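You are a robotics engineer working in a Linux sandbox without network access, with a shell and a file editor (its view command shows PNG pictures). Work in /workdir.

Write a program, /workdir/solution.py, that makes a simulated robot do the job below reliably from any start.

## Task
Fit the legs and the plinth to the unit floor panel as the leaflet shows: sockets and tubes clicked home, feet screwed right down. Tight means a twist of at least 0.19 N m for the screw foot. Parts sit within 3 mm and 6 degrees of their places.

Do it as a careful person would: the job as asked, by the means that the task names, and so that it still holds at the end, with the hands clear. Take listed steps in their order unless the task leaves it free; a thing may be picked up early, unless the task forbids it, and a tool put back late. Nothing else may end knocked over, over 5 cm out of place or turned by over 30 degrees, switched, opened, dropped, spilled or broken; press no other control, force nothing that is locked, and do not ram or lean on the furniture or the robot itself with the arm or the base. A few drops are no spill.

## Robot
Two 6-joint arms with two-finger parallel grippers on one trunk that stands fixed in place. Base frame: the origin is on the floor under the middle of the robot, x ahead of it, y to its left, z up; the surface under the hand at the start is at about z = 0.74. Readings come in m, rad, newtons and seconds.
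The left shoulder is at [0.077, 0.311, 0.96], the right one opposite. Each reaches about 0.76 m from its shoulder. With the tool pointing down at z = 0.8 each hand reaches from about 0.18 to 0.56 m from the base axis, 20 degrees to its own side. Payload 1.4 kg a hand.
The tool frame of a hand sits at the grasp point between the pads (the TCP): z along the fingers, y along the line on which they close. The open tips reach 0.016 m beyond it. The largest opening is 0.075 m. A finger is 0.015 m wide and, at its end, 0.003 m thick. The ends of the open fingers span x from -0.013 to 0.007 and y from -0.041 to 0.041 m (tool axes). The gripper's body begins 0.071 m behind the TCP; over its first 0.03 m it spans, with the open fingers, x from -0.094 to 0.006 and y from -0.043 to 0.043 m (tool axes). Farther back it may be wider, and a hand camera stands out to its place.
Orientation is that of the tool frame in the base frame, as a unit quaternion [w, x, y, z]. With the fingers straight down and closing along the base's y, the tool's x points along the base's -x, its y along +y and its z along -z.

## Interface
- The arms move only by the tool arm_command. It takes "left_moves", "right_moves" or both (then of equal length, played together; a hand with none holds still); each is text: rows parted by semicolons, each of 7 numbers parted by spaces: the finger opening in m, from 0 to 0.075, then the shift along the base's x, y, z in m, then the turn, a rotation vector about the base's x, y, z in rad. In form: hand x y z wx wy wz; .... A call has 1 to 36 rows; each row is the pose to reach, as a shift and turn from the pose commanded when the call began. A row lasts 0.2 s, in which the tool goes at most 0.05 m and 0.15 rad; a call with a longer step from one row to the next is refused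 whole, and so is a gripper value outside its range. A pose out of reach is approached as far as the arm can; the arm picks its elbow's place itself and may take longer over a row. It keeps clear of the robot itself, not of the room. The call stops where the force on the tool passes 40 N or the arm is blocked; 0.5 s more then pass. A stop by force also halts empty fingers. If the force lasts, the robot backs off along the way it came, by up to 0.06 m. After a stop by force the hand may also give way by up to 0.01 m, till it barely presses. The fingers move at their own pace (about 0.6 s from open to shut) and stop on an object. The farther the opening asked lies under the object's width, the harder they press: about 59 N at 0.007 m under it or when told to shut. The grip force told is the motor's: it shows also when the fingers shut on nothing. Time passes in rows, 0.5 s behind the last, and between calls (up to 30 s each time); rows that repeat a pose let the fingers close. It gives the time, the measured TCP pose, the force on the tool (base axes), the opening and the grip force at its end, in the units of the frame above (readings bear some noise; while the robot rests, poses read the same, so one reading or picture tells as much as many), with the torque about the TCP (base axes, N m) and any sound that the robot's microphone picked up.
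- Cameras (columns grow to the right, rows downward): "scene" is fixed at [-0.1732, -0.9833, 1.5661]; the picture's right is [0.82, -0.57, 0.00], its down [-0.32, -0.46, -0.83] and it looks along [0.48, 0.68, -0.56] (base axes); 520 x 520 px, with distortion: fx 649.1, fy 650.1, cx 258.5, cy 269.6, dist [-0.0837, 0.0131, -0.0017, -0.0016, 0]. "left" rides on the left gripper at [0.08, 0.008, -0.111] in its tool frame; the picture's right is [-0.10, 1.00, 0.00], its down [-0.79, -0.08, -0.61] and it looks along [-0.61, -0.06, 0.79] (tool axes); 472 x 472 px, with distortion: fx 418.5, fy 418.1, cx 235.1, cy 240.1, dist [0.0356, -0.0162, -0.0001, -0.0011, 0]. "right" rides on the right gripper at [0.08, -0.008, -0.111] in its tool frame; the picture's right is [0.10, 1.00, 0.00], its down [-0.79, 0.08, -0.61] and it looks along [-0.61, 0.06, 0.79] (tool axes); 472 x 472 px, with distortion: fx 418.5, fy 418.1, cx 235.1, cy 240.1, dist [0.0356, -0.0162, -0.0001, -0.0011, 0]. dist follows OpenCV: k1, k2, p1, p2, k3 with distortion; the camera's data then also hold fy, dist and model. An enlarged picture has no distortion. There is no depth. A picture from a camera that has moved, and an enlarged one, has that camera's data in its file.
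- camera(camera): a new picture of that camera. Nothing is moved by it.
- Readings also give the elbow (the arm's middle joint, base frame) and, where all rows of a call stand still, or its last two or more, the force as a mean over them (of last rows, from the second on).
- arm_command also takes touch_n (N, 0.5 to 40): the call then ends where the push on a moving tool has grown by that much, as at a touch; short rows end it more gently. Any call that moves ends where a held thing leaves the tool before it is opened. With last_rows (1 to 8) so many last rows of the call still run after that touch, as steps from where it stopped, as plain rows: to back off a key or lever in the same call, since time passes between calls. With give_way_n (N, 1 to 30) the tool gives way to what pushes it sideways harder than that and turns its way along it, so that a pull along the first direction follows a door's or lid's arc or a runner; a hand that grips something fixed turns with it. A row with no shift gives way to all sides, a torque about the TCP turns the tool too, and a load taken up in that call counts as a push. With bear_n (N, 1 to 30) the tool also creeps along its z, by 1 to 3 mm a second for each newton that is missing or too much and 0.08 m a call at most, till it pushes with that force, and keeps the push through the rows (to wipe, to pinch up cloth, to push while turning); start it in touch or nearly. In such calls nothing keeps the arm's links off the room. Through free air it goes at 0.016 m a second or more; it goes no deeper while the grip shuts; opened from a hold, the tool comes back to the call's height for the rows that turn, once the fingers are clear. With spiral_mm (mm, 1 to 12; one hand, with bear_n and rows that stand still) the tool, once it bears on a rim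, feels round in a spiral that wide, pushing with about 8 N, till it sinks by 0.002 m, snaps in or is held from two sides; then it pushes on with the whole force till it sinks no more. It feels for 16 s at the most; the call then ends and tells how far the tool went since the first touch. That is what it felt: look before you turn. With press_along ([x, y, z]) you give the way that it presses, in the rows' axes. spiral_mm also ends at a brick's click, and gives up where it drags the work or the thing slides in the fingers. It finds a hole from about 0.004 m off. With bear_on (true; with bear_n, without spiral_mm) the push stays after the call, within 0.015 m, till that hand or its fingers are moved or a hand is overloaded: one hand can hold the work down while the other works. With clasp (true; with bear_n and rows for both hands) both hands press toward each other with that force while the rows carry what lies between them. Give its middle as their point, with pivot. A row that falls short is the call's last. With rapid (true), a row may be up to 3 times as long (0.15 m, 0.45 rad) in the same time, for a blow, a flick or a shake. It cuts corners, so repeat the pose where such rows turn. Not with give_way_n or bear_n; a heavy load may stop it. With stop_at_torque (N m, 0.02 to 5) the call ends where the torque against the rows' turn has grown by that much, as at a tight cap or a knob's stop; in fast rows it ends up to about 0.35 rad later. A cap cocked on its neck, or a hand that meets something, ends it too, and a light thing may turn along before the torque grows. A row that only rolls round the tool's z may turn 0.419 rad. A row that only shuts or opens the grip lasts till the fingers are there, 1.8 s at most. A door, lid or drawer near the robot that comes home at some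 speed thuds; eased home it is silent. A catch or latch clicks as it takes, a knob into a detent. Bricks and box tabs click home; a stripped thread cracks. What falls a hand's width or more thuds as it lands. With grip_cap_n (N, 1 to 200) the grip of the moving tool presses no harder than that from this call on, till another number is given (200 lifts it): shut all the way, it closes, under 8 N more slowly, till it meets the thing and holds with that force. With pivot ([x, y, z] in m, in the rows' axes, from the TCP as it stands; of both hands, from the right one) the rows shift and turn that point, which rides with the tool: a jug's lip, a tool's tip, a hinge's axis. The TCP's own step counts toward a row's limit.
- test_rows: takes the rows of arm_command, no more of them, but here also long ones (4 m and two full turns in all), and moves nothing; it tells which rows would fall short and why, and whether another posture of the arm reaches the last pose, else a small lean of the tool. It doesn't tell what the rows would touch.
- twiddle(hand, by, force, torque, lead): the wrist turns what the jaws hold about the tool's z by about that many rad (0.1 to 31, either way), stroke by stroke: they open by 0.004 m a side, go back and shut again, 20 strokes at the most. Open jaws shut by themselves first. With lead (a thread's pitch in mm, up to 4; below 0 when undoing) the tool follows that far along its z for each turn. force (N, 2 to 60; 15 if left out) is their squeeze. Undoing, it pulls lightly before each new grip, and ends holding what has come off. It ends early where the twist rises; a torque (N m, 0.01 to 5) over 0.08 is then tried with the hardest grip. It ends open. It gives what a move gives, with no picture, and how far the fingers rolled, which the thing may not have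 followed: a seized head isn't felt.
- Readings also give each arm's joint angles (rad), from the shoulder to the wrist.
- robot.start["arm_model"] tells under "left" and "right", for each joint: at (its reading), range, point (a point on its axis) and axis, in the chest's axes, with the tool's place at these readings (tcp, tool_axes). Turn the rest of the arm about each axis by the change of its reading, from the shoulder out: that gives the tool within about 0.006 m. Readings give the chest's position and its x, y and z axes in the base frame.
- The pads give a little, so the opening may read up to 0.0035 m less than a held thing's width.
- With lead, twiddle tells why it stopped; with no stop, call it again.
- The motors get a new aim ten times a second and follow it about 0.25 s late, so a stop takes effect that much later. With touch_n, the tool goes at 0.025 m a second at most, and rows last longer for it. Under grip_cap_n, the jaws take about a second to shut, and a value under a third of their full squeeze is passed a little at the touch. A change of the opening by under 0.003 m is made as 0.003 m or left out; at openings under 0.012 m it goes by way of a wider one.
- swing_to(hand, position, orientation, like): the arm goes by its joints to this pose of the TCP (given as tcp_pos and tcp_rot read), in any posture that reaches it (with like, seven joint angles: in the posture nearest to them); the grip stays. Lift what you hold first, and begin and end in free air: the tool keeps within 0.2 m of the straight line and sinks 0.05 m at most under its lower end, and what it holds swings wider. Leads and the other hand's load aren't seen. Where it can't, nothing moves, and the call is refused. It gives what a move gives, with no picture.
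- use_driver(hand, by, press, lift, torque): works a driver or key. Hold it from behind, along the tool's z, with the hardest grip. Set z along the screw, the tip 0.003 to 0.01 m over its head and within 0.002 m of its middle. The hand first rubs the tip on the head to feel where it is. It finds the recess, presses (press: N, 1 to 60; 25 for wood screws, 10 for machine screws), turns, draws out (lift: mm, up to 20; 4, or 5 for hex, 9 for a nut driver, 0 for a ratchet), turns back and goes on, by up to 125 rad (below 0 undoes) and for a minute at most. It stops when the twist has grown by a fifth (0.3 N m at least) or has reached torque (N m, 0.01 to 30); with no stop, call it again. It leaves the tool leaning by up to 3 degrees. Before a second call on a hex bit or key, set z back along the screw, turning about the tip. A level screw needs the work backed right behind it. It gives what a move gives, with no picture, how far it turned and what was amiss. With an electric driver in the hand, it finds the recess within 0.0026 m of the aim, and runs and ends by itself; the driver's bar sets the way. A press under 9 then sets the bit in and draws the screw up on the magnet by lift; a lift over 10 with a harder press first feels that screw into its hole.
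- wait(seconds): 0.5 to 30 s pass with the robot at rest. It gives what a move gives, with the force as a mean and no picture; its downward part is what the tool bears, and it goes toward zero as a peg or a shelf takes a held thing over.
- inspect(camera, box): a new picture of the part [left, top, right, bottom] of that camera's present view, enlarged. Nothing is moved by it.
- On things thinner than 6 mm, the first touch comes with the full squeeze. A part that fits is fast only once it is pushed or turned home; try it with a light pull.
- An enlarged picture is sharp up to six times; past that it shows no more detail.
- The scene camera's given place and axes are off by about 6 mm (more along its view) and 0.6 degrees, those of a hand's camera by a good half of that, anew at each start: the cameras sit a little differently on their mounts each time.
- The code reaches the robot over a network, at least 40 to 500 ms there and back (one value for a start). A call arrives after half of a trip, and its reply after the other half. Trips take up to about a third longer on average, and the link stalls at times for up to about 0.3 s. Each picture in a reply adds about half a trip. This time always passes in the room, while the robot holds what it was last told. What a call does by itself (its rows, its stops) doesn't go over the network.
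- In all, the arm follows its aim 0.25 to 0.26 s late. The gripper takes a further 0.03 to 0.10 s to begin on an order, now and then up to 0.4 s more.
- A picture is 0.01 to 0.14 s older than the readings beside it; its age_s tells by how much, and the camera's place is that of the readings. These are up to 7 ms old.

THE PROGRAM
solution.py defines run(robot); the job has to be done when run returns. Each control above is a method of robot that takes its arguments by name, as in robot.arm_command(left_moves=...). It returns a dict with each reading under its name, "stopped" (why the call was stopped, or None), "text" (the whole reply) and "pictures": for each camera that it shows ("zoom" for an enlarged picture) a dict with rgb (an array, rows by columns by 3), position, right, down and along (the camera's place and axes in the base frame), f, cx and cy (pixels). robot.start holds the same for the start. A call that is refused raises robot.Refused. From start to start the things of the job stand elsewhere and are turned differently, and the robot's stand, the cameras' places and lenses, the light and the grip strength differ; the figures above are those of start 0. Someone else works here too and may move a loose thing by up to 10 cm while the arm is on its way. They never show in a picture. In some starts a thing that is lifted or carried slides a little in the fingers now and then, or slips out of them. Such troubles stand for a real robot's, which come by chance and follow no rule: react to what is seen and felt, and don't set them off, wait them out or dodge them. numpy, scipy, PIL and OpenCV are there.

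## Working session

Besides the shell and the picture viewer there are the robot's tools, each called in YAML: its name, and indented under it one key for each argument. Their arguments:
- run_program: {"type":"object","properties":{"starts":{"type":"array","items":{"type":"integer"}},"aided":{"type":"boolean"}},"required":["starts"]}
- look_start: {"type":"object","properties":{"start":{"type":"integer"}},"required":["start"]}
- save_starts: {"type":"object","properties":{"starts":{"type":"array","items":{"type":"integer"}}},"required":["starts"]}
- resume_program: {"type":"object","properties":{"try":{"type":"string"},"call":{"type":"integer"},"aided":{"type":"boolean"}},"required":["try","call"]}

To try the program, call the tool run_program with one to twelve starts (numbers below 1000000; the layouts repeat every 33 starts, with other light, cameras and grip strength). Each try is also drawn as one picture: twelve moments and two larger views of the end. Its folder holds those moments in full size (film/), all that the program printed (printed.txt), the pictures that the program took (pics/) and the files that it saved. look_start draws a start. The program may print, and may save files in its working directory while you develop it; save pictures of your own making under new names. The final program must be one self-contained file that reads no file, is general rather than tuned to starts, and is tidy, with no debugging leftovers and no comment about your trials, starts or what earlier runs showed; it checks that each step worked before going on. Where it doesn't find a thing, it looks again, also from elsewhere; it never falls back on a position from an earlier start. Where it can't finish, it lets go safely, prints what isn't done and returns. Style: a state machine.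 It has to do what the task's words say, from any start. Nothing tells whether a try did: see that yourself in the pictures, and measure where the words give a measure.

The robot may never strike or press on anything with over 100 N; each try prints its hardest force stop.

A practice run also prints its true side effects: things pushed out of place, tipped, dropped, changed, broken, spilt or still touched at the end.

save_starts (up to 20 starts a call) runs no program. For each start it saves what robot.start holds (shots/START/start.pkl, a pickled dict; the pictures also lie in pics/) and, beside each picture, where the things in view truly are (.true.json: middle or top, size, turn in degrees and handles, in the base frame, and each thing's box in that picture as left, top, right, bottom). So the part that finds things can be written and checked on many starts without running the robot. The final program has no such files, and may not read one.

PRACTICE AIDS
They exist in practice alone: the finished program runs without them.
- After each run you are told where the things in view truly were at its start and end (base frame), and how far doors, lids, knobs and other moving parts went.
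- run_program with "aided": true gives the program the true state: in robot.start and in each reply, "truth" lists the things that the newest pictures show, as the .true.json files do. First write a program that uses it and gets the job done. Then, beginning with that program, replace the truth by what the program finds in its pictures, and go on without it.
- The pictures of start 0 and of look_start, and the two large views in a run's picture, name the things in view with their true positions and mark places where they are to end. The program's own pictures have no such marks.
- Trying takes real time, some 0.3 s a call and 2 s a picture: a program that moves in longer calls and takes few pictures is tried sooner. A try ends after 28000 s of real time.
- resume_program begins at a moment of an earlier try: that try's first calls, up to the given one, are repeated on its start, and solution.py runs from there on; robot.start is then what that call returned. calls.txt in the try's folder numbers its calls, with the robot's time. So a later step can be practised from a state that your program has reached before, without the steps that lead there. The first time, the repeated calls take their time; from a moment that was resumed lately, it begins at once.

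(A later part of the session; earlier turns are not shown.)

```bash
cd /workdir; cat src/50_planner.py src/55_grips.py src/70_handling.py
```

```text
# ---------------------------------------------------------------- keeping clear

def hand_balls():
    """Balls that cover the shut fingers, the gripper and its camera: centres, radii, and the side each opens to."""
    back, across = grid([0, 0.08, 0.17, 0.28, 0.42, 0.58, 0.76, 0.93], [0, 0.5, 1])
    radius = 0.0018 + 0.007 * back
    finger = np.c_[0.006 - radius - across * (0.018 + 0.054 * back - 2 * radius), radius, 0.0142 - 0.085 * back, radius]
    finger = np.vstack([finger, finger[back > 0.4] + np.outer(back[back > 0.4], (0, 0.01, 0, 0))])
    x, y = grid([-0.08, -0.056, -0.032, -0.008], [-0.031, 0, 0.031])
    rest = np.vstack([np.c_[x, y, np.full(12, -0.086), np.full(12, 0.022)], (-0.044, 0, -0.125, 0.04),
                      (-0.044, 0, -0.165, 0.04), (0.092, 0.008, -0.126, 0.022), (0.092, -0.008, -0.126, 0.022),
                      (0.055, 0, -0.132, 0.012), (0.02, 0, -0.138, 0.012)])
    balls = np.vstack([finger, finger * (1, -1, 1, 1), rest])
    return balls[:, :3], balls[:, 3], np.repeat([1, -1, 0], [len(finger), len(finger), len(rest)])


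BALLS, RADII, JAW_SIDES = hand_balls()


def arm_balls(links):
    """Centres of balls along the wrist and forearm."""
    elbow, joint, wrist = (origin(links[k]) for k in (2, 3, 4))
    motor = wrist + 0.06 * axis_of(links[3], "z")
    return np.stack([motor, joint, (2 * joint + elbow) / 3, (joint + 2 * elbow) / 3, elbow], -2)


def room_around(points, radii, things, floor=TABLE):
    """The least distance of each set of balls from the floor and the things; 0.05 at most."""
    least = np.minimum((points[..., 2] - radii).min(-1) - floor, 0.05)
    for thing in things:
        near = norm(points - thing.middle) - radii < thing.kind.radius + least[..., None]
        if near.any():
            local = place(inverse(thing.pose), points[near])
            gaps = np.full(near.shape, np.inf)
            gaps[near] = np.min([piece.distance(local) for piece in thing.kind.pieces], 0)
            least = np.minimum(least, (gaps - radii).min(-1))
    return least


def balls_of(arm, joints, opening=None, load=None):
    """Centres and radii of balls that cover the arm and its load (a thing in the tool's frame)."""
    links = arm.links(joints)
    opening = np.asarray(arm.span if opening is None else opening)
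    points = [place(links[-1], BALLS + opening[..., None, None] * np.outer(JAW_SIDES, (0, 0.5, 0))), arm_balls(links)]
    if load:
        points.append(place(links[-1] @ load.pose, load.kind.skin))
    points = np.concatenate(points, -2)
    return points, np.pad(np.append(RADII, [0.05] * 5), (0, points.shape[-2] - len(RADII) - 5))


def clearance(arm, joints, things, opening=None, load=None):
    return room_around(*balls_of(arm, joints, opening, load), things)


def arm_as_thing(arm, joints=None):
    """The arm and its load, with room to spare."""
    links = arm.links(arm.joints if joints is None else joints)
    hand = [(-0.02, 0, -0.04), (-0.04, 0, -0.13), (0.07, 0, -0.12)] + ([arm.load.middle] if arm.load else [])
    centres = np.vstack([place(links[-1], np.array(hand)), arm_balls(links)]) * 1000
    radii = [65] * 3 + [45] * (len(hand) - 3) + [65] * 5
    return Thing(Kind("arm", None, [Drum(r, z - r, z + r, x, y) for (x, y, z), r in zip(centres, radii)]), shift())


def hand_as_thing(arm):
    """The hand as another camera sees it."""
    gap = 500 * arm.span
    fingers = [Piece((-11 - 55 * back, 7), (side * gap, side * (gap + 4 + 24 * back)), (16 - 87 * back, 34 - 87 * back))
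               for back in (0.2, 0.4, 0.6, 0.8, 1.0) for side in (1, -1)]
    body = [Piece((-94, 8), (-48, 48), (-104, -69)), Drum(42, -220, -100, x=-44), Piece((0, 114), (-28, 28), (-148, -104))]
    return Thing(Kind("hand", None, fingers + body), arm.tool)


def joint_line(arm, corners, step=0.04):
    """Joint angles along straight pieces between the corners, without the first."""
    path = []
    for start, end in zip(corners[:-1], corners[1:]):
        tools = arm.forward(np.linspace(start, end, 6))
        steps = between(tools[:-1], tools[1:])
        count = int(5 * max(norm(steps[:, :3]).max(), 0.33 * norm(steps[:, 3:]).max()) / step) + 1
        path.append(np.linspace(start, end, count + 1)[1:])
    return np.vstack(path)


def route(arm, goal, things, margin=0.018):
    """A path of joint angles to the goal that keeps clear of the things, or None."""
    start = arm.joints
    ends = clearance(arm, np.array([start, goal]), things, load=arm.load)
    places = origin(arm.forward(np.array([start, goal])))

    def is_clear(corners):
        path = joint_line(arm, corners, 0.012)
        away = norm(origin(arm.forward(path))[:, None] - places)
        needed = np.minimum(margin, (ends - 0.002 + 0.15 * away).min(1))
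        return np.all(clearance(arm, path, things, load=arm.load) > needed)

    def raised(joints, by):
        """The hand that much higher, drawn in and tilted as far as it takes."""
        tool, outward = arm.forward(joints), spin("z", joints[0])
        for inward, tilt in sorted(itertools.product((0, 0.03, 0.07, 0.14), np.arange(0, 0.9, 0.15)),
                                   key=lambda pair: pair[0] + pair[1] / 4):
            twist = np.r_[by * UP - inward * axis_of(outward, "x"), -tilt * axis_of(outward, "y")]
            found, room = arm.solve(twisted(tool, twist, origin(tool)))
            if room > 0.02:
                return found
        return joints

    if is_clear([start, goal]):
        return joint_line(arm, [start, goal])
    rises = (0, 0.04, 0.08, 0.13, 0.19, 0.26)
    tops = [[raised(end, by) if by else end for by in rises] for end in (start, goal)]
    for i, j in sorted(itertools.product(range(len(rises)), repeat=2), key=sum)[1:]:
        if is_clear([start, tops[0][i], tops[1][j], goal]):
            return joint_line(arm, [start, tops[0][i], tops[1][j], goal])
    for _ in range(60):
        i, j = CHANCE.integers(0, 4, 2)
        via = np.clip((tops[0][4] + tops[1][4]) / 2 + CHANCE.normal(0, 0.35, 6), LOWEST + 0.15, HIGHEST - 0.15)
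        if is_clear([start, tops[0][i], via, tops[1][j], goal]):
            return joint_line(arm, [start, tops[0][i], via, tops[1][j], goal])
    return None


def viewpoints(arm, points, distances, things, count=1500, pixel=(0.0, -0.15), margin=0.03):
    """Free postures, drawn by lot, whose hand camera looks at one of the points."""
    aims = np.atleast_2d(points)[CHANCE.integers(0, len(np.atleast_2d(points)), count)]
    bearing = np.arctan2(aims[:, 1] - arm.base[1], aims[:, 0] - arm.base[0])
    tools = (pointing(bearing + CHANCE.uniform(-0.9, 0.9, count), CHANCE.uniform(-0.5, 0.7, count))
             @ spin("z", CHANCE.uniform(-1.3, 1.3, count)))
    cameras = tools @ arm.mount
    sights = cameras[:, :3, :3] @ np.append(pixel, 1)
    tools = moved(tools, aims - sights * CHANCE.uniform(*distances, (count, 1)) - origin(cameras))
    joints, room = arm.solve(tools)
    apart = np.minimum(*(norm((origin(poses) - arm.base)[:, :2]) for poses in (tools, tools @ arm.mount)))
    joints = joints[(room > 0.08) & (apart > 0.13)]
    return joints[clearance(arm, joints, things, load=arm.load) > margin]
# ---------------------------------------------------------------- grips, and the moves that bring a part to its seat

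PAD = np.array([-0.003, 0.0, 0.008])
YAWS = spin("z", np.arange(0, 360, 10) * DEG)
LIFT = 0.02
HOVER = 0.008
FUSSY = 5.0
DRAG_OPENING = 0.056


def across(heights, tilts, width, pad=PAD, rolls=0, yaws=0, drawback=0.0):
    """Grips that close across a thing's axis at these heights: tool poses as the fingers come, tool poses once the
    thing has settled between them, the thing's widths, and what speaks against each."""
    heights, tilts, rolls = np.broadcast_arrays(heights, tilts, rolls)
    coming, settled = (shift(z=heights) @ pointing(yaws * DEG, tilts * DEG) @ spin("z", roll * DEG) @ shift(*-np.array(pad))
                       for roll in (rolls, 0))
    return coming, settled, np.full(len(tilts), width), drawback + np.abs(rolls) / 10


def grips_on(kind):
    """The grips on a kind of part, in its frame; the poses are laid out as turns about its axis by styles."""
    gentle, steep, under = np.arange(-40, 61, 5), np.arange(70, 121, 10), np.arange(130, 231, 10)
    raised = 0.003 * np.minimum(np.abs(gentle) / 25, 1)
    if kind is SOCKET:
        families = [across(0.0225 + raised, gentle, 0.042), across(0.016, np.r_[steep, -steep, -50, -60], 0.042),
                    across(0.004, under, 0.056)]
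    elif kind is TUBE:
        families = [across(*grid([0.025, 0.05, 0.075], np.arange(0, 360, 10)), 0.032)]
    elif kind is CLIP:
        families = [across(0.0115 + raised, gentle, 0.042)]
    else:
        families = [across(0.032, np.r_[gentle, steep, -steep, -50, -60], 0.055), across(0.028, under, 0.055)]
        for height, pad, rolls, drawback in ((0.0335, (-0.005, 0, 0.014), (0, -14, 14), 1), (0.035, (-0.009, 0, 0.019), (0, -14, 14), 3),
                                             (0.033, (-0.004, 0, 0.011), (-28, 28, -40, 40), 1)):
            tilts, rolls, yaws = grid((50, 54, 57, 60), rolls, (0, 5))
            families.append(across(height, tilts, 0.055, pad, rolls, yaws, drawback))
    coming, settled, widths, drawbacks = (np.concatenate(column) for column in zip(*families))
    return YAWS[:, None] @ coming, YAWS[:, None] @ settled, widths, drawbacks


GRIPS = {kind: grips_on(kind) for kind in SEATS}


def opening_for(width):
    return np.clip(width + 0.022, 0.05, OPEN)


def way_out(tools, rise):
    """The tool poses above, along the faces of the pads, and farther out, to look from."""
    up = UP - axis_of(tools, "y") * tools[..., 2, 1:2]
    back = up - axis_of(tools, "z")
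    risen = moved(tools, rise * up)
    return risen, moved(risen, 0.04 * back / np.maximum(norm(back), 0.1)[..., None])


def effort(arm, tools, rise, things, openings, fussy=1.0, spare=1.0):
    """How awkward it is to work at the tool poses and to come and go; infinite where there is too little to spare."""
    costs = np.full(tools.shape[:-2], np.inf)
    able = (arm.solve(tools)[1] > 0.03 * spare) & (tools[..., 2, 2] < 0)
    tools, openings = tools[able], np.broadcast_to(openings, able.shape)[able]
    joints, room = arm.solve(np.array([tools, *way_out(tools, rise)]))
    room, balls = room.min(0), balls_of(arm, joints, openings)
    below = room_around(*balls, [thing for thing in things if thing.kind.tone == "wood"]).min(0)
    beside = room_around(*balls, [thing for thing in things if thing.kind.tone != "wood"], 0).min(0)
    cost = (fussy * (lean_of(tools @ spin("x", np.pi)) ** 2 + 3 * tools[:, 2, 1] ** 2) + 0.1 * norm(joints[0, :, 4:]) ** 2
            + 0.03 / np.maximum(room, 0.01) + 2 * np.maximum(1 - below / 0.008, 0) ** 2 + 2 * np.maximum(1 - beside / 0.011, 0) ** 2)
    costs[able] = np.where((room > 0.03 * spare) & (np.minimum(below, beside) > 0.004 * spare - 0.003), cost, np.inf)
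    return costs


class Station:
    """A pose at which a part is taken or left, with the effort of each grip (arms by turns by styles).

    role: "seat", "rest", "source", or "cramped source", where the fingers open only a little wider than the part and
    may brush its neighbours. Grips with a drawback serve only to fetch a part from its source.
    """

    def __init__(self, arms, part, things, role):
        self.pose, self.final, cramped = part.pose, role == "seat", role == "cramped source"
        rise, fussy = (SEATS[part.kind][1] + HOVER, FUSSY) if self.final else (LIFT, 1.0)
        coming, settled, widths, drawbacks = GRIPS[part.kind]
        plain = drawbacks == 0
        styles = plain | role.endswith("source")
        self.openings = widths + 0.011 if cramped else opening_for(widths)
        self.taking = np.full((len(arms),) + coming.shape[:2], np.inf)
        self.taking[..., styles] = drawbacks[styles] + [
            effort(arm, part.pose @ coming[:, styles], rise, things + [part], self.openings[styles] - 0.003 * cramped, fussy,
                   1 - 0.7 * cramped) for arm in arms]
        alike = np.argmin(norm((settled[0, :, None] - coming[0, plain]).reshape(len(widths), -1, 16)), 1)
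        self.leaving = self.taking if part.kind is CLIP else self.taking.min(1, keepdims=True)[..., alike] + lean_of(part.pose)


class Move:
    """The easiest way to bring a part from one station to another in one grip."""

    def __init__(self, arms, part, start, end):
        costs = start.taking + end.leaving
        hand, turn, style = np.unravel_index(np.argmin(costs), costs.shape)
        coming, settled, widths, _ = GRIPS[part.kind]
        self.grip, self.hold = coming[turn, style], settled[turn, style]
        self.width, self.opening = widths[style], start.openings[style]
        self.cost, self.arm, self.part, self.goal, self.final = costs.min(), arms[hand], part, end.pose, end.final


def free_spots(arms, panel, things):
    """A few places on the panel and on the table where there is room to leave a part."""
    x, y = grid(np.arange(-0.14, 0.2, 0.02), np.arange(-0.6, 0.61, 0.02))
    spots = np.c_[x + panel[0, 3], y + panel[1, 3], np.full(len(x), TABLE)]
    inward = np.min(PANEL.pieces[0].half[:2] - np.abs(place(inverse(panel), spots)[:, :2]), 1)
    spots[inward > 0.055, 2] = panel[2, 3]
    room = np.full(len(spots), 0.09)
    for thing in things:
        heights = (0.005, 0.03) if thing.kind is not PANEL else (0.012,)
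        gaps = np.min([piece.distance(place(inverse(thing.pose), spots + height * UP))
                       for piece in thing.kind.pieces for height in heights], 0)
        room = np.minimum(room, np.where((thing.kind is PANEL) & (inward > 0.055), 1, gaps))
    room[norm(spots[:, None] - place(panel, HOLES)).min(1) < 0.045] = 0
    wishes = [(0.4, 0.0)] + [arm.base[:2] + (out, 0) for arm in arms for out in (0.3, 0.48)]
    best = {int(np.argmax(np.where(room > 0.04, 4 * room - norm(spots[:, :2] - wish), -9))) for wish in wishes}
    return [spots[k] for k in sorted(best) if room[k] > 0.04]


def rests_at(kind, spots, tilts):
    """Poses in which a part may be left at the spots."""
    return [kind.resting(*spot, turn * DEG, tilt * DEG) for spot in spots for tilt in tilts
            for turn in (range(0, 360, 60) if kind is CLIP or tilt % 180 else [0])]


def plan_move(arms, parts, seat, panel, things, role):
    """The first move of the easiest way to bring one of the parts to the seat, by way of rests where need be; or None."""
    kind = parts[0].kind
    goal = Station(arms, Thing(kind, seat), things, "seat")
    starts = [Station(arms, part, [thing for thing in things if thing is not part], role) for part in parts]
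    stations, onward, ways = [goal], [0.0], []
    spots = free_spots(arms, panel, things)
    for tilts, enough in (((), 0.0), ((0,), 1.8), (kind.rests[1:-1] or kind.rests[1:], 4.0)):
        if ways and ways[0][0] < goal.leaving.min() + enough:
            break
        stations += [Station(arms, Thing(kind, pose), things, "rest") for pose in rests_at(kind, spots, tilts)]
        steps = np.array([[np.min(start.taking + end.leaving) + 0.7 for end in stations] for start in stations])
        onward = np.append(0, np.full(len(stations) - 1, np.inf))
        for _ in range(3):
            onward = np.minimum(onward, (steps + onward).min(1))
        moves = [(Move(arms, part, start, end), rest) for part, start in zip(parts, starts) for end, rest in zip(stations, onward)]
        ways = sorted(((move.cost + rest, move) for move, rest in moves if move.cost + rest < np.inf), key=lambda way: way[0])
    return ways[0][1] if ways else None


def plan_drag(arms, tubes, things):
    """The easiest way to draw a lying tube sideways with the open fingers held high, from where they can't get round it:
    the arm, and its tool poses at the start and the end; or None."""
    ways = []
    for tube, arm, sign in itertools.product(tubes, arms, (1, -1)):
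        others = [thing for thing in things if thing is not tube]
        by = 0.025 * sign * np.cross(UP, axis_of(tube.pose, "z"))
        line = place(tube.pose, np.outer(np.linspace(0, 0.1, 11), UP))
        before, after = (room_around(line + share * by, 0.0, others, 0)[()] for share in (0, 1))
        if lean_of(tube.pose) > 1 and after > before + 0.008:
            tilts, turns = grid(np.arange(-20, 51, 10) * DEG, (0, np.pi))
            along = np.arctan2(*axis_of(tube.pose, "z")[1::-1])
            starts = shift(*tube.middle + 0.017 * UP) @ pointing(along + turns, tilts) @ shift(*-PAD)
            ends = moved(starts, 1.5 * by)
            costs = sum(effort(arm, tools, LIFT, others, DRAG_OPENING, spare=0.3) for tools in (starts, ends)) - 50 * after
            ways.append((costs.min(), arm, starts[np.argmin(costs)], ends[np.argmin(costs)]))
    best = min(ways, key=lambda way: way[0], default=(np.inf,))
    return best[1:] if best[0] < np.inf else None
# ---------------------------------------------------------------- taking and leaving a part

def relocate(rig, view, part, least=0.45):
    """Takes the part's pose from a close view."""
    others = in_front(rig.obstacles(part), view, part.middle)
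    fit = best_fit([view], part.kind, part.pose, freedom(part, 0.004), others)
    if part.kind is CLIP:
        turned = [Fit([view], CLIP, fit.pose @ spin("z", turn * DEG), freedom(part, 0.004), (10, 6, 3, 2), others)
                  for turn in range(20, 360, 20)]
        fit = max([fit] + turned, key=lambda other: other.matched + 6 * (other is fit))
    say("  relocate", part.kind.name, (between(part.pose, fit.pose) * 1e3).round(0), fit.matched, round(fit.share, 2))  # dev
    keep("relocate", view, [Thing(part.kind, fit.pose)])  # dev
    if fit.share < (least if part.kind.tone == "black" else 0.3):
        raise Setback(f"the {part.kind.name} is not where it was", part.middle)
    part.pose = fit.pose


def sight_load(rig, arm, *other_holds):
    """Takes a picture, and from it how the load sits in the fingers."""
    view, load = rig.look(arm), arm.load
    others = [thing for thing in rig.things if thing.kind.tone == load.kind.tone]
    fit = max((best_fit([view], load.kind, view.tool @ hold, [0.002] * 3 + [0.02] * 3, others, origin(view.tool))
               for hold in (load.pose,) + other_holds), key=lambda fit: fit.matched)
    say("  in hand", (between(view.tool @ load.pose, fit.pose) * 1e3).round(1), fit.matched, round(fit.share, 2))  # dev
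    keep("hand", view, [Thing(load.kind, fit.pose)])  # dev
    if fit.share > 0.3:
        load.pose = inverse(view.tool) @ fit.pose
    return view


def reach_for(rig, arm, tool):
    """Lowers the open hand to the pose, where it may brush something."""
    above = way_out(tool, LIFT)[0]
    for _ in range(3):
        rig.slide(arm, above)
        rig.settle(arm, above, 0.003)
        arm.push = np.zeros(6)
        rig.slide(arm, tool, step=0.007)
        rig.settle(arm, tool, 0.002)
        say("  reach", (between(tool, arm.tool) * 1e3).round(1))  # dev
        if norm(origin(tool) - origin(arm.tool)) < 0.0045:
            return
        rig.slide(arm, way_out(arm.tool, LIFT)[0], hold=0)
        arm.push = None
    raise Setback(f"something is in the {arm.name} hand's way", origin(tool))


def take(rig, move):
    """Picks the part up. Returns False, with the part left alone, if a close look calls for another plan."""
    arm, part = move.arm, move.part
    arm.opening = move.opening
    rig.travel(arm, arm.solve(way_out(part.pose @ move.grip, LIFT)[1])[0])
    view, planned = rig.look(arm), part.pose
    relocate(rig, view, part)
    change, tool = between(planned, part.pose), part.pose @ move.grip
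    if (part.kind is TUBE and tell_ends(part, [view], rig.obstacles(part)) or norm(change[:3]) > 0.008
            or norm(change[3:]) > 12 * DEG or arm.solve(tool)[1] < 0.005):
        return False
    reach_for(rig, arm, tool)
    rig.set_jaws({arm: 0.0})
    say("  shut", round(arm.width, 4), (between(tool, arm.tool) * 1e3).round(1), arm.force)  # dev
    if not move.width - 0.006 < arm.width < move.width + 0.004:
        let_go(rig, arm, move.opening, LIFT)
        raise Setback(f"the {part.kind.name} was missed", part.middle)
    aside = inverse(arm.tool) @ tool
    aside[1, 3] = 0.0
    rig.things.remove(part)
    arm.load, arm.held_width, part.pose = part, arm.width, aside @ inverse(move.hold)
    risen = moved(arm.tool, (LIFT + 0.005) * UP)
    rig.slide(arm, risen, hold=0)
    arm.push = None
    rig.slide(arm, way_out(risen, 0)[1])
    sight_load(rig, arm, *[aside @ inverse(move.grip)] * (not np.allclose(move.grip, move.hold)))
    return True


def drag(rig, arm, start, end):
    """Draws a thing along between the open fingers."""
    arm.opening = DRAG_OPENING
    rig.travel(arm, arm.solve(way_out(start, LIFT)[1])[0])
    reach_for(rig, arm, start)
    rig.slide(arm, end, step=0.003)
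    let_go(rig, arm, DRAG_OPENING, LIFT)


def let_go(rig, arm, opening, rise):
    """Opens the fingers and draws the hand clear."""
    arm.load = None
    rig.set_jaws({arm: opening})
    risen, out = way_out(arm.tool, rise)
    rig.slide(arm, risen, hold=0)
    arm.push = None
    rig.slide(arm, out)


def best_tool(rig, arm, poses, rise, fussy):
    """The easiest tool pose that puts the load at one of the poses, turned about its axis if it is round; or None."""
    turns = YAWS[:1] if arm.load.kind is CLIP else spin("z", np.arange(0, 360, 5) * DEG)
    tools = (np.reshape(poses, (-1, 1, 4, 4)) @ turns @ inverse(arm.load.pose)).reshape(-1, 4, 4)
    costs = effort(arm, tools, rise, rig.things, opening_for(arm.held_width), fussy, 0.2)
    return tools[np.argmin(costs)] if np.isfinite(costs).any() else None


def set_down(rig, arm, rest=None):
    """Leaves the load at a pose in which it rests; or else wherever and however that is easiest."""
    part = arm.load
    tool = None if rest is None else best_tool(rig, arm, rest, LIFT, 1.0)
    if tool is None:
        tool = best_tool(rig, arm, rests_at(part.kind, free_spots(rig.arms, rig.panel.pose, rig.things), part.kind.rests), LIFT, 1.0)
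    if tool is None:
        raise Setback(f"no place for the {part.kind.name}")
    rest = tool @ part.pose
    rig.travel(arm, arm.solve(way_out(tool, LIFT)[1])[0])
    sight_load(rig, arm)
    tool = rest @ inverse(part.pose)
    rig.slide(arm, moved(tool, LIFT * UP), moved(tool, 0.01 * UP))
    arm.push = np.zeros(6)
    rig.slide(arm, moved(tool, -0.004 * UP), step=0.004)
    say("  down", (between(tool, arm.tool) * 1e3).round(1), arm.force)  # dev
    part.pose = moved(rest, (origin(arm.tool @ part.pose) - origin(rest)) * (1, 1, 0))
    rig.things.append(part)
    let_go(rig, arm, opening_for(arm.held_width), LIFT)
```

```bash
cd /workdir; cat src/45_finding.py; cat dev/harness.py; cat dev/build.sh; cat dev/q.py
```

```text
# ---------------------------------------------------------------- finding the loose things

SEARCHES = {"navy": (0.007, (0.06,), [PLINTH]), "black": (0.0025, (0.018, 0.07), [SOCKET, TUBE, FOOT]),
            "grey": (0.002, (0.011,), [CLIP])}
CLIP_HOLE = Kind("hole", None, [Drum(15, 14, 16)])


def find_boards(views, area, panel):
    """The wooden holders beside the panel, as boxes."""
    table = Map(0.004, TABLE + 0.02, *area)
    beside = PANEL.pieces[0].distance(place(inverse(panel), table.points)) > 0.008
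    wood = cv2.morphologyEx((beside & (table.wood(views) > 0.2)).astype(np.uint8), cv2.MORPH_OPEN, np.ones((3, 3)))
    boards = []
    for contour in cv2.findContours(wood, cv2.RETR_EXTERNAL, cv2.CHAIN_APPROX_SIMPLE)[0]:
        (column, row), (wide, long), angle = cv2.minAreaRect(contour)
        x, y = 500 * table.cell * (np.array([long, wide]) + 1)
        pose = shift(table.xs[0] + row * table.cell, table.ys[0] + column * table.cell, TABLE + 0.022) @ spin("z", -angle * DEG)
        if x * y > 400 and max(x, y) < 120 and pose[0, 3] < panel[0, 3] + 0.28:
            if min(x, y) > 55:
                boards.append(Thing(HOLDER, Fit(views, HOLDER, pose, [0.005, 0.005, 0, 0, 0, 0.03], (10, 6, 4, 3)).pose))
            else:
                boards.append(Thing(Kind("stand", "wood", [Piece((-x, x), (-y, y), (-22, 11))]), pose))
    return boards


def in_front(things, view, point):
    """The things, other than boards, that may hide the point in the view or be taken for what stands there."""
    eye = origin(view.pose)
    return [thing for thing in things if thing.kind.tone in ("black", "grey") or thing.kind is PLATFORM
            or thing.kind is PLINTH and norm(thing.middle - eye) < norm(point - eye) + 0.05]


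def spots_of(tone, views, area, things):
    """Points at which most views show that tone, the clearest first."""
    cell, heights, _ = SEARCHES[tone]
    spots = []
    for height in heights:
        table, total, count = Map(1.6 * cell, TABLE + height, *area), 0.0, 1.0
        for view in views:
            rgb, seen = table.lay(view, in_front(things, view, origin(view.pose)))
            weight = seen * np.minimum(0.45 / norm(table.points - origin(view.pose)), 1.3) ** 3
            total, count = total + weight * view.evidence(rgb, tone), count + weight
        votes = (total / count).astype(np.float32)
        votes = cv2.GaussianBlur(np.maximum(votes, 0), (0, 0), 3.5 if tone == "grey" else 2)
        peaks = (votes == cv2.dilate(votes, np.ones((11, 11)))) & (votes > (0.08 if tone == "grey" else 0.3))
        spots += list(zip(votes[peaks], table.points[peaks]))
    return [point for _, point in sorted(spots, key=lambda spot: -spot[0])]


def best_views(views, points, things, count=5):
    """The nearest views that show most of the points, from different sides."""
    solid, middle = [thing for thing in things if thing.kind is PLINTH], points.mean(0)
    shares = [view.would_show(view.pose, points, solid).mean() for view in views]
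    chosen, rays = [], []
    for share, view in sorted(zip(shares, views), key=lambda pair: norm(middle - origin(pair[1].pose)) - 0.5 * pair[0]):
        ray = (middle - origin(view.pose)) / norm(middle - origin(view.pose))
        if len(chosen) < count and share > 0.4 and all(ray @ other < np.cos(8 * DEG) for other in rays):
            chosen, rays = chosen + [view], rays + [ray]
    return chosen


def floors_at(point, things):
    """The heights of what a thing near the point may lie on: the table, or the top of a board."""
    floors, inside = [], False
    for board in (thing for thing in things if thing.kind.tone == "wood"):
        beyond = np.max(np.abs(place(inverse(board.pose), point[None])[0, :2]) - board.kind.pieces[0].half[:2])
        floors, inside = floors + [board.pose[2, 3]] * int(beyond < 0.01), inside or beyond < -0.02
    return floors + [TABLE] * (not inside)


def guesses(kind, point, floors):
    """The ways in which a thing of that kind may lie at the point, each as a list of its turns."""
    for floor, tilt in itertools.product(floors, kind.rests):
        turns = {PLINTH: range(-140, -39, 5), CLIP: range(0, 360, 15)}.get(kind, [0])
        if tilt % 180:
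            turns = range(0, 180, 12) if kind is TUBE else range(0, 360, 20)
        yield [Thing(kind, kind.resting(*point[:2], floor, turn * DEG, tilt * DEG)) for turn in turns]
        if floor > TABLE and not tilt and kind in (SOCKET, FOOT):
            yield [Thing(kind, kind.resting(*point[:2], floor - 2 * kind.pieces[0].half[2]))]


def freedom(thing, far=0.01):
    """How far a thing that lies still may be off its pose, for a Fit."""
    turns = thing.kind.tone != "black" or 0.2 < lean_of(thing.pose) < np.pi - 0.2
    return [far, far, far / 5 * (thing.kind is not TUBE), 0.015, 0.015, 0.12 * turns]


def agreement(thing, views, things, unseen=0.0):
    """The share of a thing's outline that lies on edges in the views, each of which may be a little off.

    unseen: the share that is presumed where the views show next to nothing of it.
    """
    fits = [Fit([view], thing.kind, thing.pose, [0.004, 0.004, 0.002] + [0.01] * 3, (14, 8, 4, 3),
                in_front(things, view, thing.middle)) for view in views]
    shown = sum(fit.shown for fit in fits)
    return (sum(fit.matched for fit in fits) + unseen * max(80 - shown, 0)) / max(shown, 80)


def identify(tone, point, views, things):
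    """The thing of that tone at the point, and how well it agrees with the views."""
    cell, _, kinds = SEARCHES[tone]
    views = best_views(views, point + cell * np.array(list(itertools.product((-6, 6), (-14, 0, 14), (0,)))), things)
    patch, layers = Map(cell, point[2], point, (48 * cell,) * 2), []
    for view in views:
        rgb, seen = patch.lay(view, in_front(things, view, point))
        layers.append(np.pad(seen * view.evidence(rgb, tone), 14).astype(np.float32))
    leeway = np.ones((2 * round(0.005 / cell) + 1,) * 2)

    def matched(guess):
        scores = 0.0
        for view, layer in zip(views, layers):
            stencil = patch.shadow(view, [guess]).astype(np.float32)
            if guess.kind is CLIP:
                stencil *= 1 - patch.shadow(view, [Thing(CLIP_HOLE, guess.pose)])
            slant = (view.pose[2, 3] - point[2]) / norm(origin(view.pose) - point)
            own = slant * cv2.matchTemplate(layer, stencil, cv2.TM_CCORR)
            scores = scores + 0.2 * own + 0.8 * cv2.dilate(own, leeway)
        by = (np.array(np.unravel_index(np.argmax(scores), scores.shape)) - 14) * cell
        return scores.max(), Thing(guess.kind, moved(guess.pose, (*by, 0)))

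    ranked = []
    for kind in kinds * (len(views) > 1):
        for turns in guesses(kind, point, floors_at(point, things)):
            ranked += sorted(map(matched, turns), key=lambda entry: -entry[0])[:1 + (len(kinds) == 1)]
    ranked.sort(key=lambda entry: -entry[0])
    best = (0.0, None)
    for score, thing in ranked[:5]:
        if score > max(0.85 * ranked[0][0], 30):
            near = [other for other in things if other.kind.tone == "black" and norm(other.middle - point) < 0.2]
            reaches = (40, 30, 20, 14, 10, 6) if thing.kind is PLINTH else (10, 6)
            thing.pose = Fit(views, thing.kind, thing.pose, freedom(thing, 4 * cell), reaches, near).pose
            best = max(best, (agreement(thing, views, things) * score / ranked[0][0], thing), key=lambda b: b[0])
    return best


def overlaps(thing, things):
    points = place(thing.pose, np.array([piece.centre for piece in thing.kind.pieces]))
    return any(piece.distance(place(inverse(other.pose), points)).min() < 0.006
               for other in things if other.kind.tone in ("black", "grey", "navy") for piece in other.kind.pieces)


def find_things(views, area, known, wanted, former, doubtful):
    """The things in an area (middle and half size) beside the known ones; wanted: at most so many of each kind.

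    Of the former things, those that still show in their places are kept; one at the doubtful point must show clearly.
    """
    found = []

    def lacking(kind):
        return wanted[kind] > sum(thing.kind is kind for thing in found)

    def admit(quality, thing, least):
        if quality > least and lacking(thing.kind) and not overlaps(thing, known + found):
            found.append(thing)

    qualities = [agreement(thing, best_views(views, place(thing.pose, thing.kind.skin), known), known, 0.4)
                 * (0.6 if doubtful is not None and norm(thing.middle - doubtful) < 0.04 else 1) for thing in former]
    say("  former", [(thing.kind.name, round(q, 2)) for q, thing in zip(qualities, former)])  # dev
    for quality, thing in zip(qualities, former):
        admit(quality, thing, 0.55)
    for tone, (_, _, kinds) in SEARCHES.items():
        for least in (0.75, 0.6, 0.3 if tone == "navy" else 0.42):
            for point in spots_of(tone, views, area, known + found)[:24] if any(map(lacking, kinds)) else ():
                if any(map(lacking, kinds)) and not overlaps(Thing(CLIP_HOLE, shift(*point - 0.015 * UP)), known + found):
                    admit(*identify(tone, point, views, known + found), least)
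    for quality, thing in zip(qualities, former):
        admit(quality, thing, 0.22)
    return found


def tell_ends(tube, views, things):
    """Votes on which end of the tube is the open one, dark inside. Returns whether its pose had to be reversed."""
    inside = 0.004 * np.column_stack(grid(range(-2, 3), range(-2, 3), [0]))
    for view, (sign, length) in itertools.product(views, ((1, 0.1), (-1, 0.0))):
        end = origin(tube.pose @ shift(z=length))
        ray = origin(view.pose) - end
        facing = sign * ray @ axis_of(tube.pose, "z") / norm(ray)
        if facing > 0.3 and view.would_show(view.pose, end[None], things)[0]:
            fit = Fit([view], TUBE, tube.pose, [0.004, 0.004, 0.002, 0.02, 0.02, 0.02], (14, 8, 4, 2))
            light = view.tones(view.sample(view.project(place(fit.pose @ shift(z=length), inside))[None]))[0]
            darkness = np.clip((0.13 - np.percentile(light, 30)) / 0.04, -0.5, 1)
            tube.vote += sign * darkness * facing / norm(ray) * (fit.share > 0.5)
    say("  ends", tube.middle.round(2), round(tube.vote, 1))  # dev
    reversed_ = tube.vote < 0
    if reversed_:
        tube.pose, tube.vote = tube.pose @ shift(z=0.1) @ spin("x", np.pi), -tube.vote
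    return reversed_

# ================================================================ DEV HARNESS
import pickle, time, os, sys, traceback
np.set_printoptions(precision=4, suppress=True, linewidth=170)
class Spy:
    def __init__(s, robot):
        s.r = robot; s.start = robot.start; s.Refused = robot.Refused; s.log = []; s.truth = robot.start.get('truth'); s.clock = robot.start.get('clock', 0); s.n0 = 0; s.pics = 0
    def __getattr__(s, name):
        if name.startswith('__'): raise AttributeError(name)
        def call(**kw):
            r = getattr(s.r, name)(**kw)
            d = {k: v for k, v in r.items() if k != 'pictures'}
            s.log.append((name, kw, d)); s.clock = r.get('clock', s.clock); s.reply = r
            if r.get('truth'): s.truth = r['truth']
            if r.get('stopped') or 'out of reach' in r['text'] or 'heard' in r['text']:
                say('  !', name, r.get('stopped'), '|', ' '.join(l for l in r['text'].split('\n') if not l.startswith(('left_', 'right_', 'chest', 'clock', 'left joints', 'right joints')))[:300])
            return r
        return call
    @property
    def n(s): return s.n0 + len(s.log)
SPY = None
def say(*a):
    if SPY is None: return print(*a)
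    line = f'[{SPY.n} {SPY.clock:.0f}s] ' + ' '.join(f'{x:.4f}' if isinstance(x, (float, np.floating)) else str(x) for x in a)
    with open('trace.txt', 'a') as f: f.write(line + '\n')
class Pk(pickle.Pickler):
    def persistent_id(s, o):
        if isinstance(o, Spy): return ('spy',)
        if isinstance(o, np.ndarray) and o.dtype == np.uint8 and o.size > 1e5:
            import hashlib; h = hashlib.md5(o.tobytes()).hexdigest(); f = f'/workdir/cache/{h}.png'
            if not os.path.exists(f): cv2.imwrite(f, o)
            return ('im', f)
        if isinstance(o, type) and o.__name__ in globals() and globals()[o.__name__] is o: return ('g', o.__name__)
        if isinstance(o, Kind):
            for k, v in globals().items():
                if v is o: return ('g', k)
class Un(pickle.Unpickler):
    def persistent_load(s, p): return SPY if p[0] == 'spy' else cv2.imread(p[1], -1) if p[0] == 'im' else globals().get(p[1], Drum)
def dump(o, name):
    with open(name, 'wb') as f: Pk(f).dump(o)
def undump(name):
    with open(name, 'rb') as f: return Un(f).load()
def dev_run(robot, body):
    global SPY
    SPY = Spy(robot); t = time.process_time()
    try: body(SPY)
    except Exception: say(traceback.format_exc()); print(traceback.format_exc()[-600:])
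    finally:
        pickle.dump(SPY.log, open('log.pkl', 'wb')); say('cpu', time.process_time() - t)
def true_things(truth, name): return [t for t in truth if name in t['name']]
HOLDER_ = HOLDER
def things_from_truth(truth, panel):
    tp = true_things(truth, 'panel')[0]
    M = panel @ inverse(shift(*tp['centre'][:2], 0.758) @ spin('z', tp['yaw'] * DEG)); out = []
    for t in truth:
        kind = {'leg socket': SOCKET, 'leg tube': TUBE, 'screw foot': FOOT, 'plinth clip': CLIP, 'short navy plinth': PLINTH, 'leg parts holder': HOLDER_}.get(t['name'])
        if kind is None: continue
        T = M @ shift(*t['centre']) @ spin('z', t['yaw'] * DEG) @ spin('y', t['tilt'] * DEG) @ shift(*-kind.middle)
        out.append(Thing(kind, T))
    return out

KEEP = False
def keep(name, view, things):
    if SPY is not None and KEEP: dump((view, things), f'v_{SPY.n:04d}_{name}.pkl')
def verdict(rig, arm, part):
    if not SPY.truth: return
    rig.look(arm); tp = true_things(SPY.truth, 'panel')
    if tp: SPY.tp = tp[0]
    tp = getattr(SPY, 'tp', None)
    if tp is None: return
    P = shift(*tp['centre'][:2], 0.758) @ spin('z', tp['yaw'] * DEG); want = place(inverse(rig.panel.pose), part.middle[None])[0]
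    c = [(norm(place(inverse(P), np.array([t['centre']]))[0] - want), t) for t in SPY.truth if part.kind.name in t['name']]
    if c:
        t = min(c, key=lambda a: a[0])[1]; say('  TRUE', t['name'], ((place(inverse(P), np.array([t['centre']]))[0] - want) * 1e3).round(1), 'yaw', round(t['yaw'] - tp['yaw']), 'tilt', t['tilt'], 'panel', tp['centre'][:2], tp['yaw'])
def job_body(robot):
    if CK:
        mine = os.path.basename(os.getcwd()).split('_')[1]
        job, robot.n0 = undump('/workdir/runs/' + [c for c in CK.split() if mine + '/' in c][0])
        job.setbacks = dict.fromkeys(STEPS, 0); job.plans = dict.fromkeys(STEPS, 0); pass
    else: job = Job(robot)
    job_loop(job, robot)
def job_loop(job, robot):
    while job.state != 'done':
        if job.state in ('choose', 'survey', 'recover', 'hang_plinth', 'check_plinth'): dump((job, robot.n), f'ck_{robot.n:04d}_{job.state}.pkl')
        if eval(STOP): break
        job.advance()
def run(robot): dev_run(robot, job_body)
#!/bin/bash
# usage: build.sh final | build.sh [experiment.py ...]   (env CK=checkpoint, STOP=python expr)
cd /workdir
if [ "$1" = final ]; then python3 - <<'P'
import glob
t='\n\n'.join(open(f).read() for f in sorted(glob.glob('src/*.py')))
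open('solution.py','w').write(''.join(l for l in t.splitlines(True) if not l.rstrip().endswith('# dev')))
P
else (for f in src/*.py; do cat $f; echo; done; cat dev/harness.py; echo "CK='$CK'; STOP='''${STOP:-False}'''; KEEP=${KEEP:-True}"; for f in "$@"; do cat dev/$f; done) > solution.py; fi
python3 -m py_compile solution.py
exec(open('/workdir/dev/lib.py').read()); exec(open('/workdir/dev/layouts.py').read())
def desc(c):
    return ' | '.join(f"{a.name} h{g[2,3]:.3f} t{lean_of(g@spin('x',np.pi))/DEG:.0f} m{np.degrees(np.arcsin(abs(g[0,1]))):.0f}" for a,g in c.grips.items())+f' cost {c.cost:.1f} z{c.way[0,2,3]:.2f}'
for s in (map(int,sys.argv[1:]) if sys.argv[1:] else range(33)):
    rig=fake_rig(s); rig.panel=[t for t in rig.things if t.kind is PANEL][0]
    pl=rig.loose(PLINTH)[0]; t0=time.time()
    rig.things=[t for t in rig.things if t.kind not in SEATS]+[Thing(k,rig.seat(k,h)) for k,h in STEPS[:-1]]
    if s==15: rig.things.append(Thing(Kind("holder","wood",[Piece((-46,46),(-75,75),(-22,10))]),shift(0.686,-0.1,0.762)))
    try:
        c=plan_carry(rig,pl); o=desc(c)
        if not c.final: pl.pose=c.goal; o+=f' REST {origin(inverse(rig.panel.pose)@c.goal).round(2)} => '+desc(plan_carry(rig,pl))
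    except Setback: o='FAIL'
    print(s,o,f'{time.time()-t0:.1f}s')
```

```bash
cd /workdir; for s in 15 31 3 12 26; do echo "== $s"; awk '/foot 3/{f=1} f' runs/035_start$s/trace.txt | grep -v -E "peck|  reach|in hand|former|watch|  ends" | cut -c1-170 | tail -n 22; done
```

```text
== 15
[1112 2610s]   relocate plinth [ 1. -1.  1.  1. -1. -2.] 192 0.8600
[1112 2610s] SETBACK take_plinth the plinth cannot be brought to its seat
[1117 2624s]   find_panel 2 [-3.1 -1.5  0.   0.   0.  -7.6] 0.9300
[1159 2718s] survey 20 0 missing [('plinth', 1)]
[1161 2723s]   leg 0 [-0.5  0.4  0. ] 75 0.9100 clip -2.0000 12 [12, 2, 12, 1, 1, 2, 2]
[1163 2728s]   leg 1 [-0.2 -0.5  0. ] 71 0.6600 clip 2.3000 11 [11, 1, 12, 1, 1, 0, 2]
[1166 2740s]   relocate plinth [-1.  1. -1. -3. -4.  1.] 189 0.8900
[1166 2740s] CARRY ['right h0.111 t84 m55', 'left h0.111 t84 m30'] False 10.1000
[1169 2755s]   relocate plinth [  5.   5.  -1.  11.  10. -14.] 39 1.0000
[1171 2762s]   relocate plinth [ 5. -2. -0. -4. 13. 28.] 48 0.8100
[1177 2774s]   shut [(0.0404, 0.0415, array([  2.,  -5.,   3.,  -8., -20.,  -6.])), (0.0248, 0.0272, array([ -5.,  -6.,   0.,  -5.,   2., -47.]))]
[1180 2778s]   board 0 [-2. -8. -6. 32. 60. 54.] 67 0.5200
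[1181 2778s]   board 1 [  3.   0.   4.  47.  19. -23.] 67 0.7000
[1182 2783s]   carried [(0.0408, array([15.7, -7.1, -4.2])), (0.0192, array([-17.4,   6.9,  -0.4]))] [ -6.5 -23.5  -2.5 -94.1   3.6  98.8]
[1183 2783s]   board 0 [ -3.  -3.  -6. -12.  51.  86.] 54 0.4300
[1184 2783s]   board 1 [ 6.  0. -2. 36. 22.  5.] 55 0.6900
[1193 2812s]   leg 0 [0.2 3.1 0. ] 87 0.6500 clip -4.5000 27 [27, 27, 26, 4, 2, 3, 2]
[1195 2818s]   leg 1 [ 1.1 -1.   0. ] 78 0.8800 clip -1.1000 26 [26, 26, 26, 2, 3, 0, 0]
[1197 2825s]   relocate plinth [  7. -15.  -1.  -7. -17. 172.] 186 0.8900
[1197 2825s] SETBACK take_plinth the plinth cannot be brought to its seat
[1198 2831s] END ['plinth 1'] 7 setbacks
[1198 2831s] cpu 156.9553
== 31
[1234 2889s]   relocate plinth [ 0. -2.  0. 10.  2.  4.] 126 0.7200
[1234 2889s] SETBACK take_plinth the plinth cannot be brought to its seat
[1241 2913s]   find_panel 3 [ 0.5  2.4  0.   0.   0.  -5. ] 0.7800
[1282 3007s] survey 20 0 missing [('plinth', 1)]
[1285 3019s]   leg 0 [-0.2  2.9  0. ] 81 0.7000 clip -2.7000 24 [24, 23, 5, 11, 7, 7, 7]
[1287 3028s]   leg 1 [-0.   0.5  0. ] 93 0.7600 clip -2.0000 32 [32, 34, 31, 9, 5, 7, 5]
[1289 3037s]   relocate plinth [ -1.  -1.  -0. -11.  -4.  -4.] 187 0.8800
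[1289 3037s] SETBACK take_plinth the plinth cannot be brought to its seat
[1293 3051s]   find_panel 2 [-0.7 -1.8  0.   0.   0.   3.7] 0.6600
[1334 3153s] survey 20 0 missing [('plinth', 1)]
[1337 3164s]   leg 0 [0.5 5.4 0. ] 87 0.7400 clip -3.7000 23 [23, 24, 2, 10, 3, 4, 1]
[1339 3169s]   leg 1 [-0.5 -0.2  0. ] 78 0.9100 clip -1.7000 26 [26, 26, 25, 2, 4, 3, 2]
[1342 3180s]   relocate plinth [-1.  5.  1. -0. 11. -3.] 147 0.7800
[1342 3180s] SETBACK take_plinth the plinth cannot be brought to its seat
[1348 3204s]   find_panel 2 [ 1.4  0.8  0.   0.   0.  -0.1] 0.8000
[1390 3301s] survey 20 0 missing [('plinth', 0)]
[1393 3313s]   leg 0 [-0.9  4.5  0. ] 106 0.7200 clip -5.5000 29 [29, 27, 3, 17, 5, 8, 7]
[1395 3318s]   leg 1 [-1.7 -1.   0. ] 67 0.8100 clip -1.5000 34 [34, 34, 33, 12, 10, 6, 11]
[1397 3325s]   relocate plinth [ 1. -5. -0.  4. -9.  1.] 125 0.8300
[1397 3325s] SETBACK take_plinth the plinth cannot be brought to its seat
[1398 3334s] END ['plinth 1'] 8 setbacks
[1398 3334s] cpu 185.4690
== 3
[1167 2449s] SETBACK take_plinth the plinth cannot be brought to its seat
[1171 2462s]   find_panel 2 [0.5 0.1 0.  0.  0.  7.5] 0.8900
[1212 2537s] survey 20 0 missing [('plinth', 1)]
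[1215 2546s]   leg 0 [-0.1  3.3  0. ] 84 0.7600 clip -0.3000 28 [28, 29, 29, 9, 6, 9, 6]
[1217 2552s]   leg 1 [-0.5  0.1  0. ] 71 0.9300 clip -1.5000 29 [29, 28, 29, 6, 6, 6, 8]
[1219 2556s]   relocate plinth [-0.  1.  1.  3.  8.  2.] 161 0.8600
[1219 2556s] SETBACK take_plinth the plinth cannot be brought to its seat
[1223 2567s]   find_panel 2 [  0.6  -0.3   0.    0.    0.  -10.2] 0.8400
[1244 2608s]   ! arm_command None | right hand out of reach, approached as far as the arm can: row 10 (row 10: the arm would meet the robot's body; short by 0.006 m and 0
[1264 2648s] survey 20 0 missing [('plinth', 0)]
[1266 2653s]   leg 0 [-1.6  2.8  0. ] 84 0.9700 clip 2.0000 13 [13, 2, 11, 4, 1, 0, 2]
[1268 2657s]   leg 1 [-2.1  0.1  0. ] 82 0.8500 clip 0.8000 19 [19, 6, 19, 5, 7, 7, 8]
[1271 2667s]   relocate plinth [-0. -2. -1. -5. -7. -3.] 180 0.8400
[1271 2667s] SETBACK take_plinth the plinth cannot be brought to its seat
[1278 2690s]   find_panel 3 [-0.   2.2  0.   0.   0.   7.3] 0.7600
[1320 2778s] survey 20 0 missing [('plinth', 0)]
[1323 2788s]   leg 0 [-1.4  2.4  0. ] 91 0.7300 clip -0.0000 22 [22, 19, 20, 7, 10, 6, 7]
[1325 2793s]   leg 1 [-0.6 -1.9  0. ] 70 0.6700 clip -1.2000 32 [32, 31, 31, 8, 8, 10, 10]
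[1327 2799s]   relocate plinth [-1. -2.  1.  7. -9. -0.] 179 0.8800
[1327 2799s] SETBACK take_plinth the plinth cannot be brought to its seat
[1328 2807s] END ['plinth 1'] 10 setbacks
[1328 2807s] cpu 210.2209
== 12
[935 1884s]   carried [(0.0158, array([-9.1,  6. , -9.1]))] [-1.2  0.7 -2.1  5.5  0.8 -5.3]
[938 1892s]   board 0 [  4.  -6.   1.  -6. -13.  -7.] 52 0.3400
[938 1892s]   leg 0 [0.3 0.  1. ] 65 0.9300 clip 2.4000 21 [21, 22, 22, 2, 4, 1, 2]
[938 1892s] SETBACK hang_plinth no free way for the right arm
[939 1895s] SETBACK hang_plinth no free way for the right arm
[942 1902s]   board 0 [ 2. -4.  1.  3. -7. -7.] 42 0.4400
[942 1902s]   leg 0 [-0.6  0.1  2. ] 41 0.4900 clip 3.7000 28 [28, 29, 28, 5, 7, 8, 9]
[942 1902s] SETBACK hang_plinth no free way for the right arm
[956 1933s]   find_panel 3 [-2.5 -9.8  0.   0.   0.  -3. ] 0.7000
[998 2008s] survey 20 1 missing []
[998 2008s] SETBACK choose no plinth is in sight
[1006 2032s]   find_panel 3 [ 2.2 10.5  0.   0.   0.   5.4] 0.6700
[1048 2105s] survey 20 1 missing []
[1048 2105s] SETBACK choose no plinth is in sight
[1054 2122s]   find_panel 2 [  0.2  -2.5   0.    0.    0.  -10.1] 0.7700
[1096 2198s] survey 20 1 missing []
[1096 2198s] SETBACK choose no plinth is in sight
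[1104 2220s]   find_panel 3 [0.1 2.6 0.  0.  0.  2.7] 0.6700
[1146 2301s] survey 20 1 missing []
[1146 2301s] SETBACK choose no plinth is in sight
[1147 2306s] END ['plinth 1'] 8 setbacks
[1147 2306s] cpu 165.9979
== 26
[766 1609s]   find_panel 2 [  3.6  -7.6   0.    0.    0.  -45.7] 0.9200
[767 1609s]   TRUE screw foot [0.  0.4 0.2] yaw 176 tilt 0 panel [0.438, 0.05] -93.0000
[767 1609s] SETBACK choose no plinth is in sight
[772 1624s]   find_panel 2 [-1.   2.   0.   0.   0.  -0.7] 0.9300
[808 1697s] SETBACK survey no free way for the left arm
[812 1710s]   find_panel 2 [ 1.9 -2.   0.   0.   0.   3.8] 0.8300
[854 1790s] survey 20 1 missing []
[854 1790s] SETBACK choose no plinth is in sight
[862 1808s]   find_panel 3 [-0.8  1.5  0.   0.   0.  -1. ] 0.9800
[904 1885s] survey 20 1 missing []
[904 1885s] SETBACK choose no plinth is in sight
[908 1894s]   find_panel 2 [-0.4  1.   0.   0.   0.   0.2] 0.8300
[950 1979s] survey 20 1 missing []
[950 1979s] SETBACK choose no plinth is in sight
[958 2001s]   find_panel 3 [ 1.1 -1.1  0.   0.   0.  -0.4] 0.8700
[1000 2081s] survey 20 1 missing []
[1000 2081s] SETBACK choose no plinth is in sight
[1006 2098s]   find_panel 2 [-0.7  0.5  0.   0.   0.  -1.2] 0.9100
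[1048 2172s] survey 20 1 missing []
[1048 2172s] SETBACK choose no plinth is in sight
[1049 2176s] END ['plinth 1'] 7 setbacks
[1049 2176s] cpu 109.6047
```

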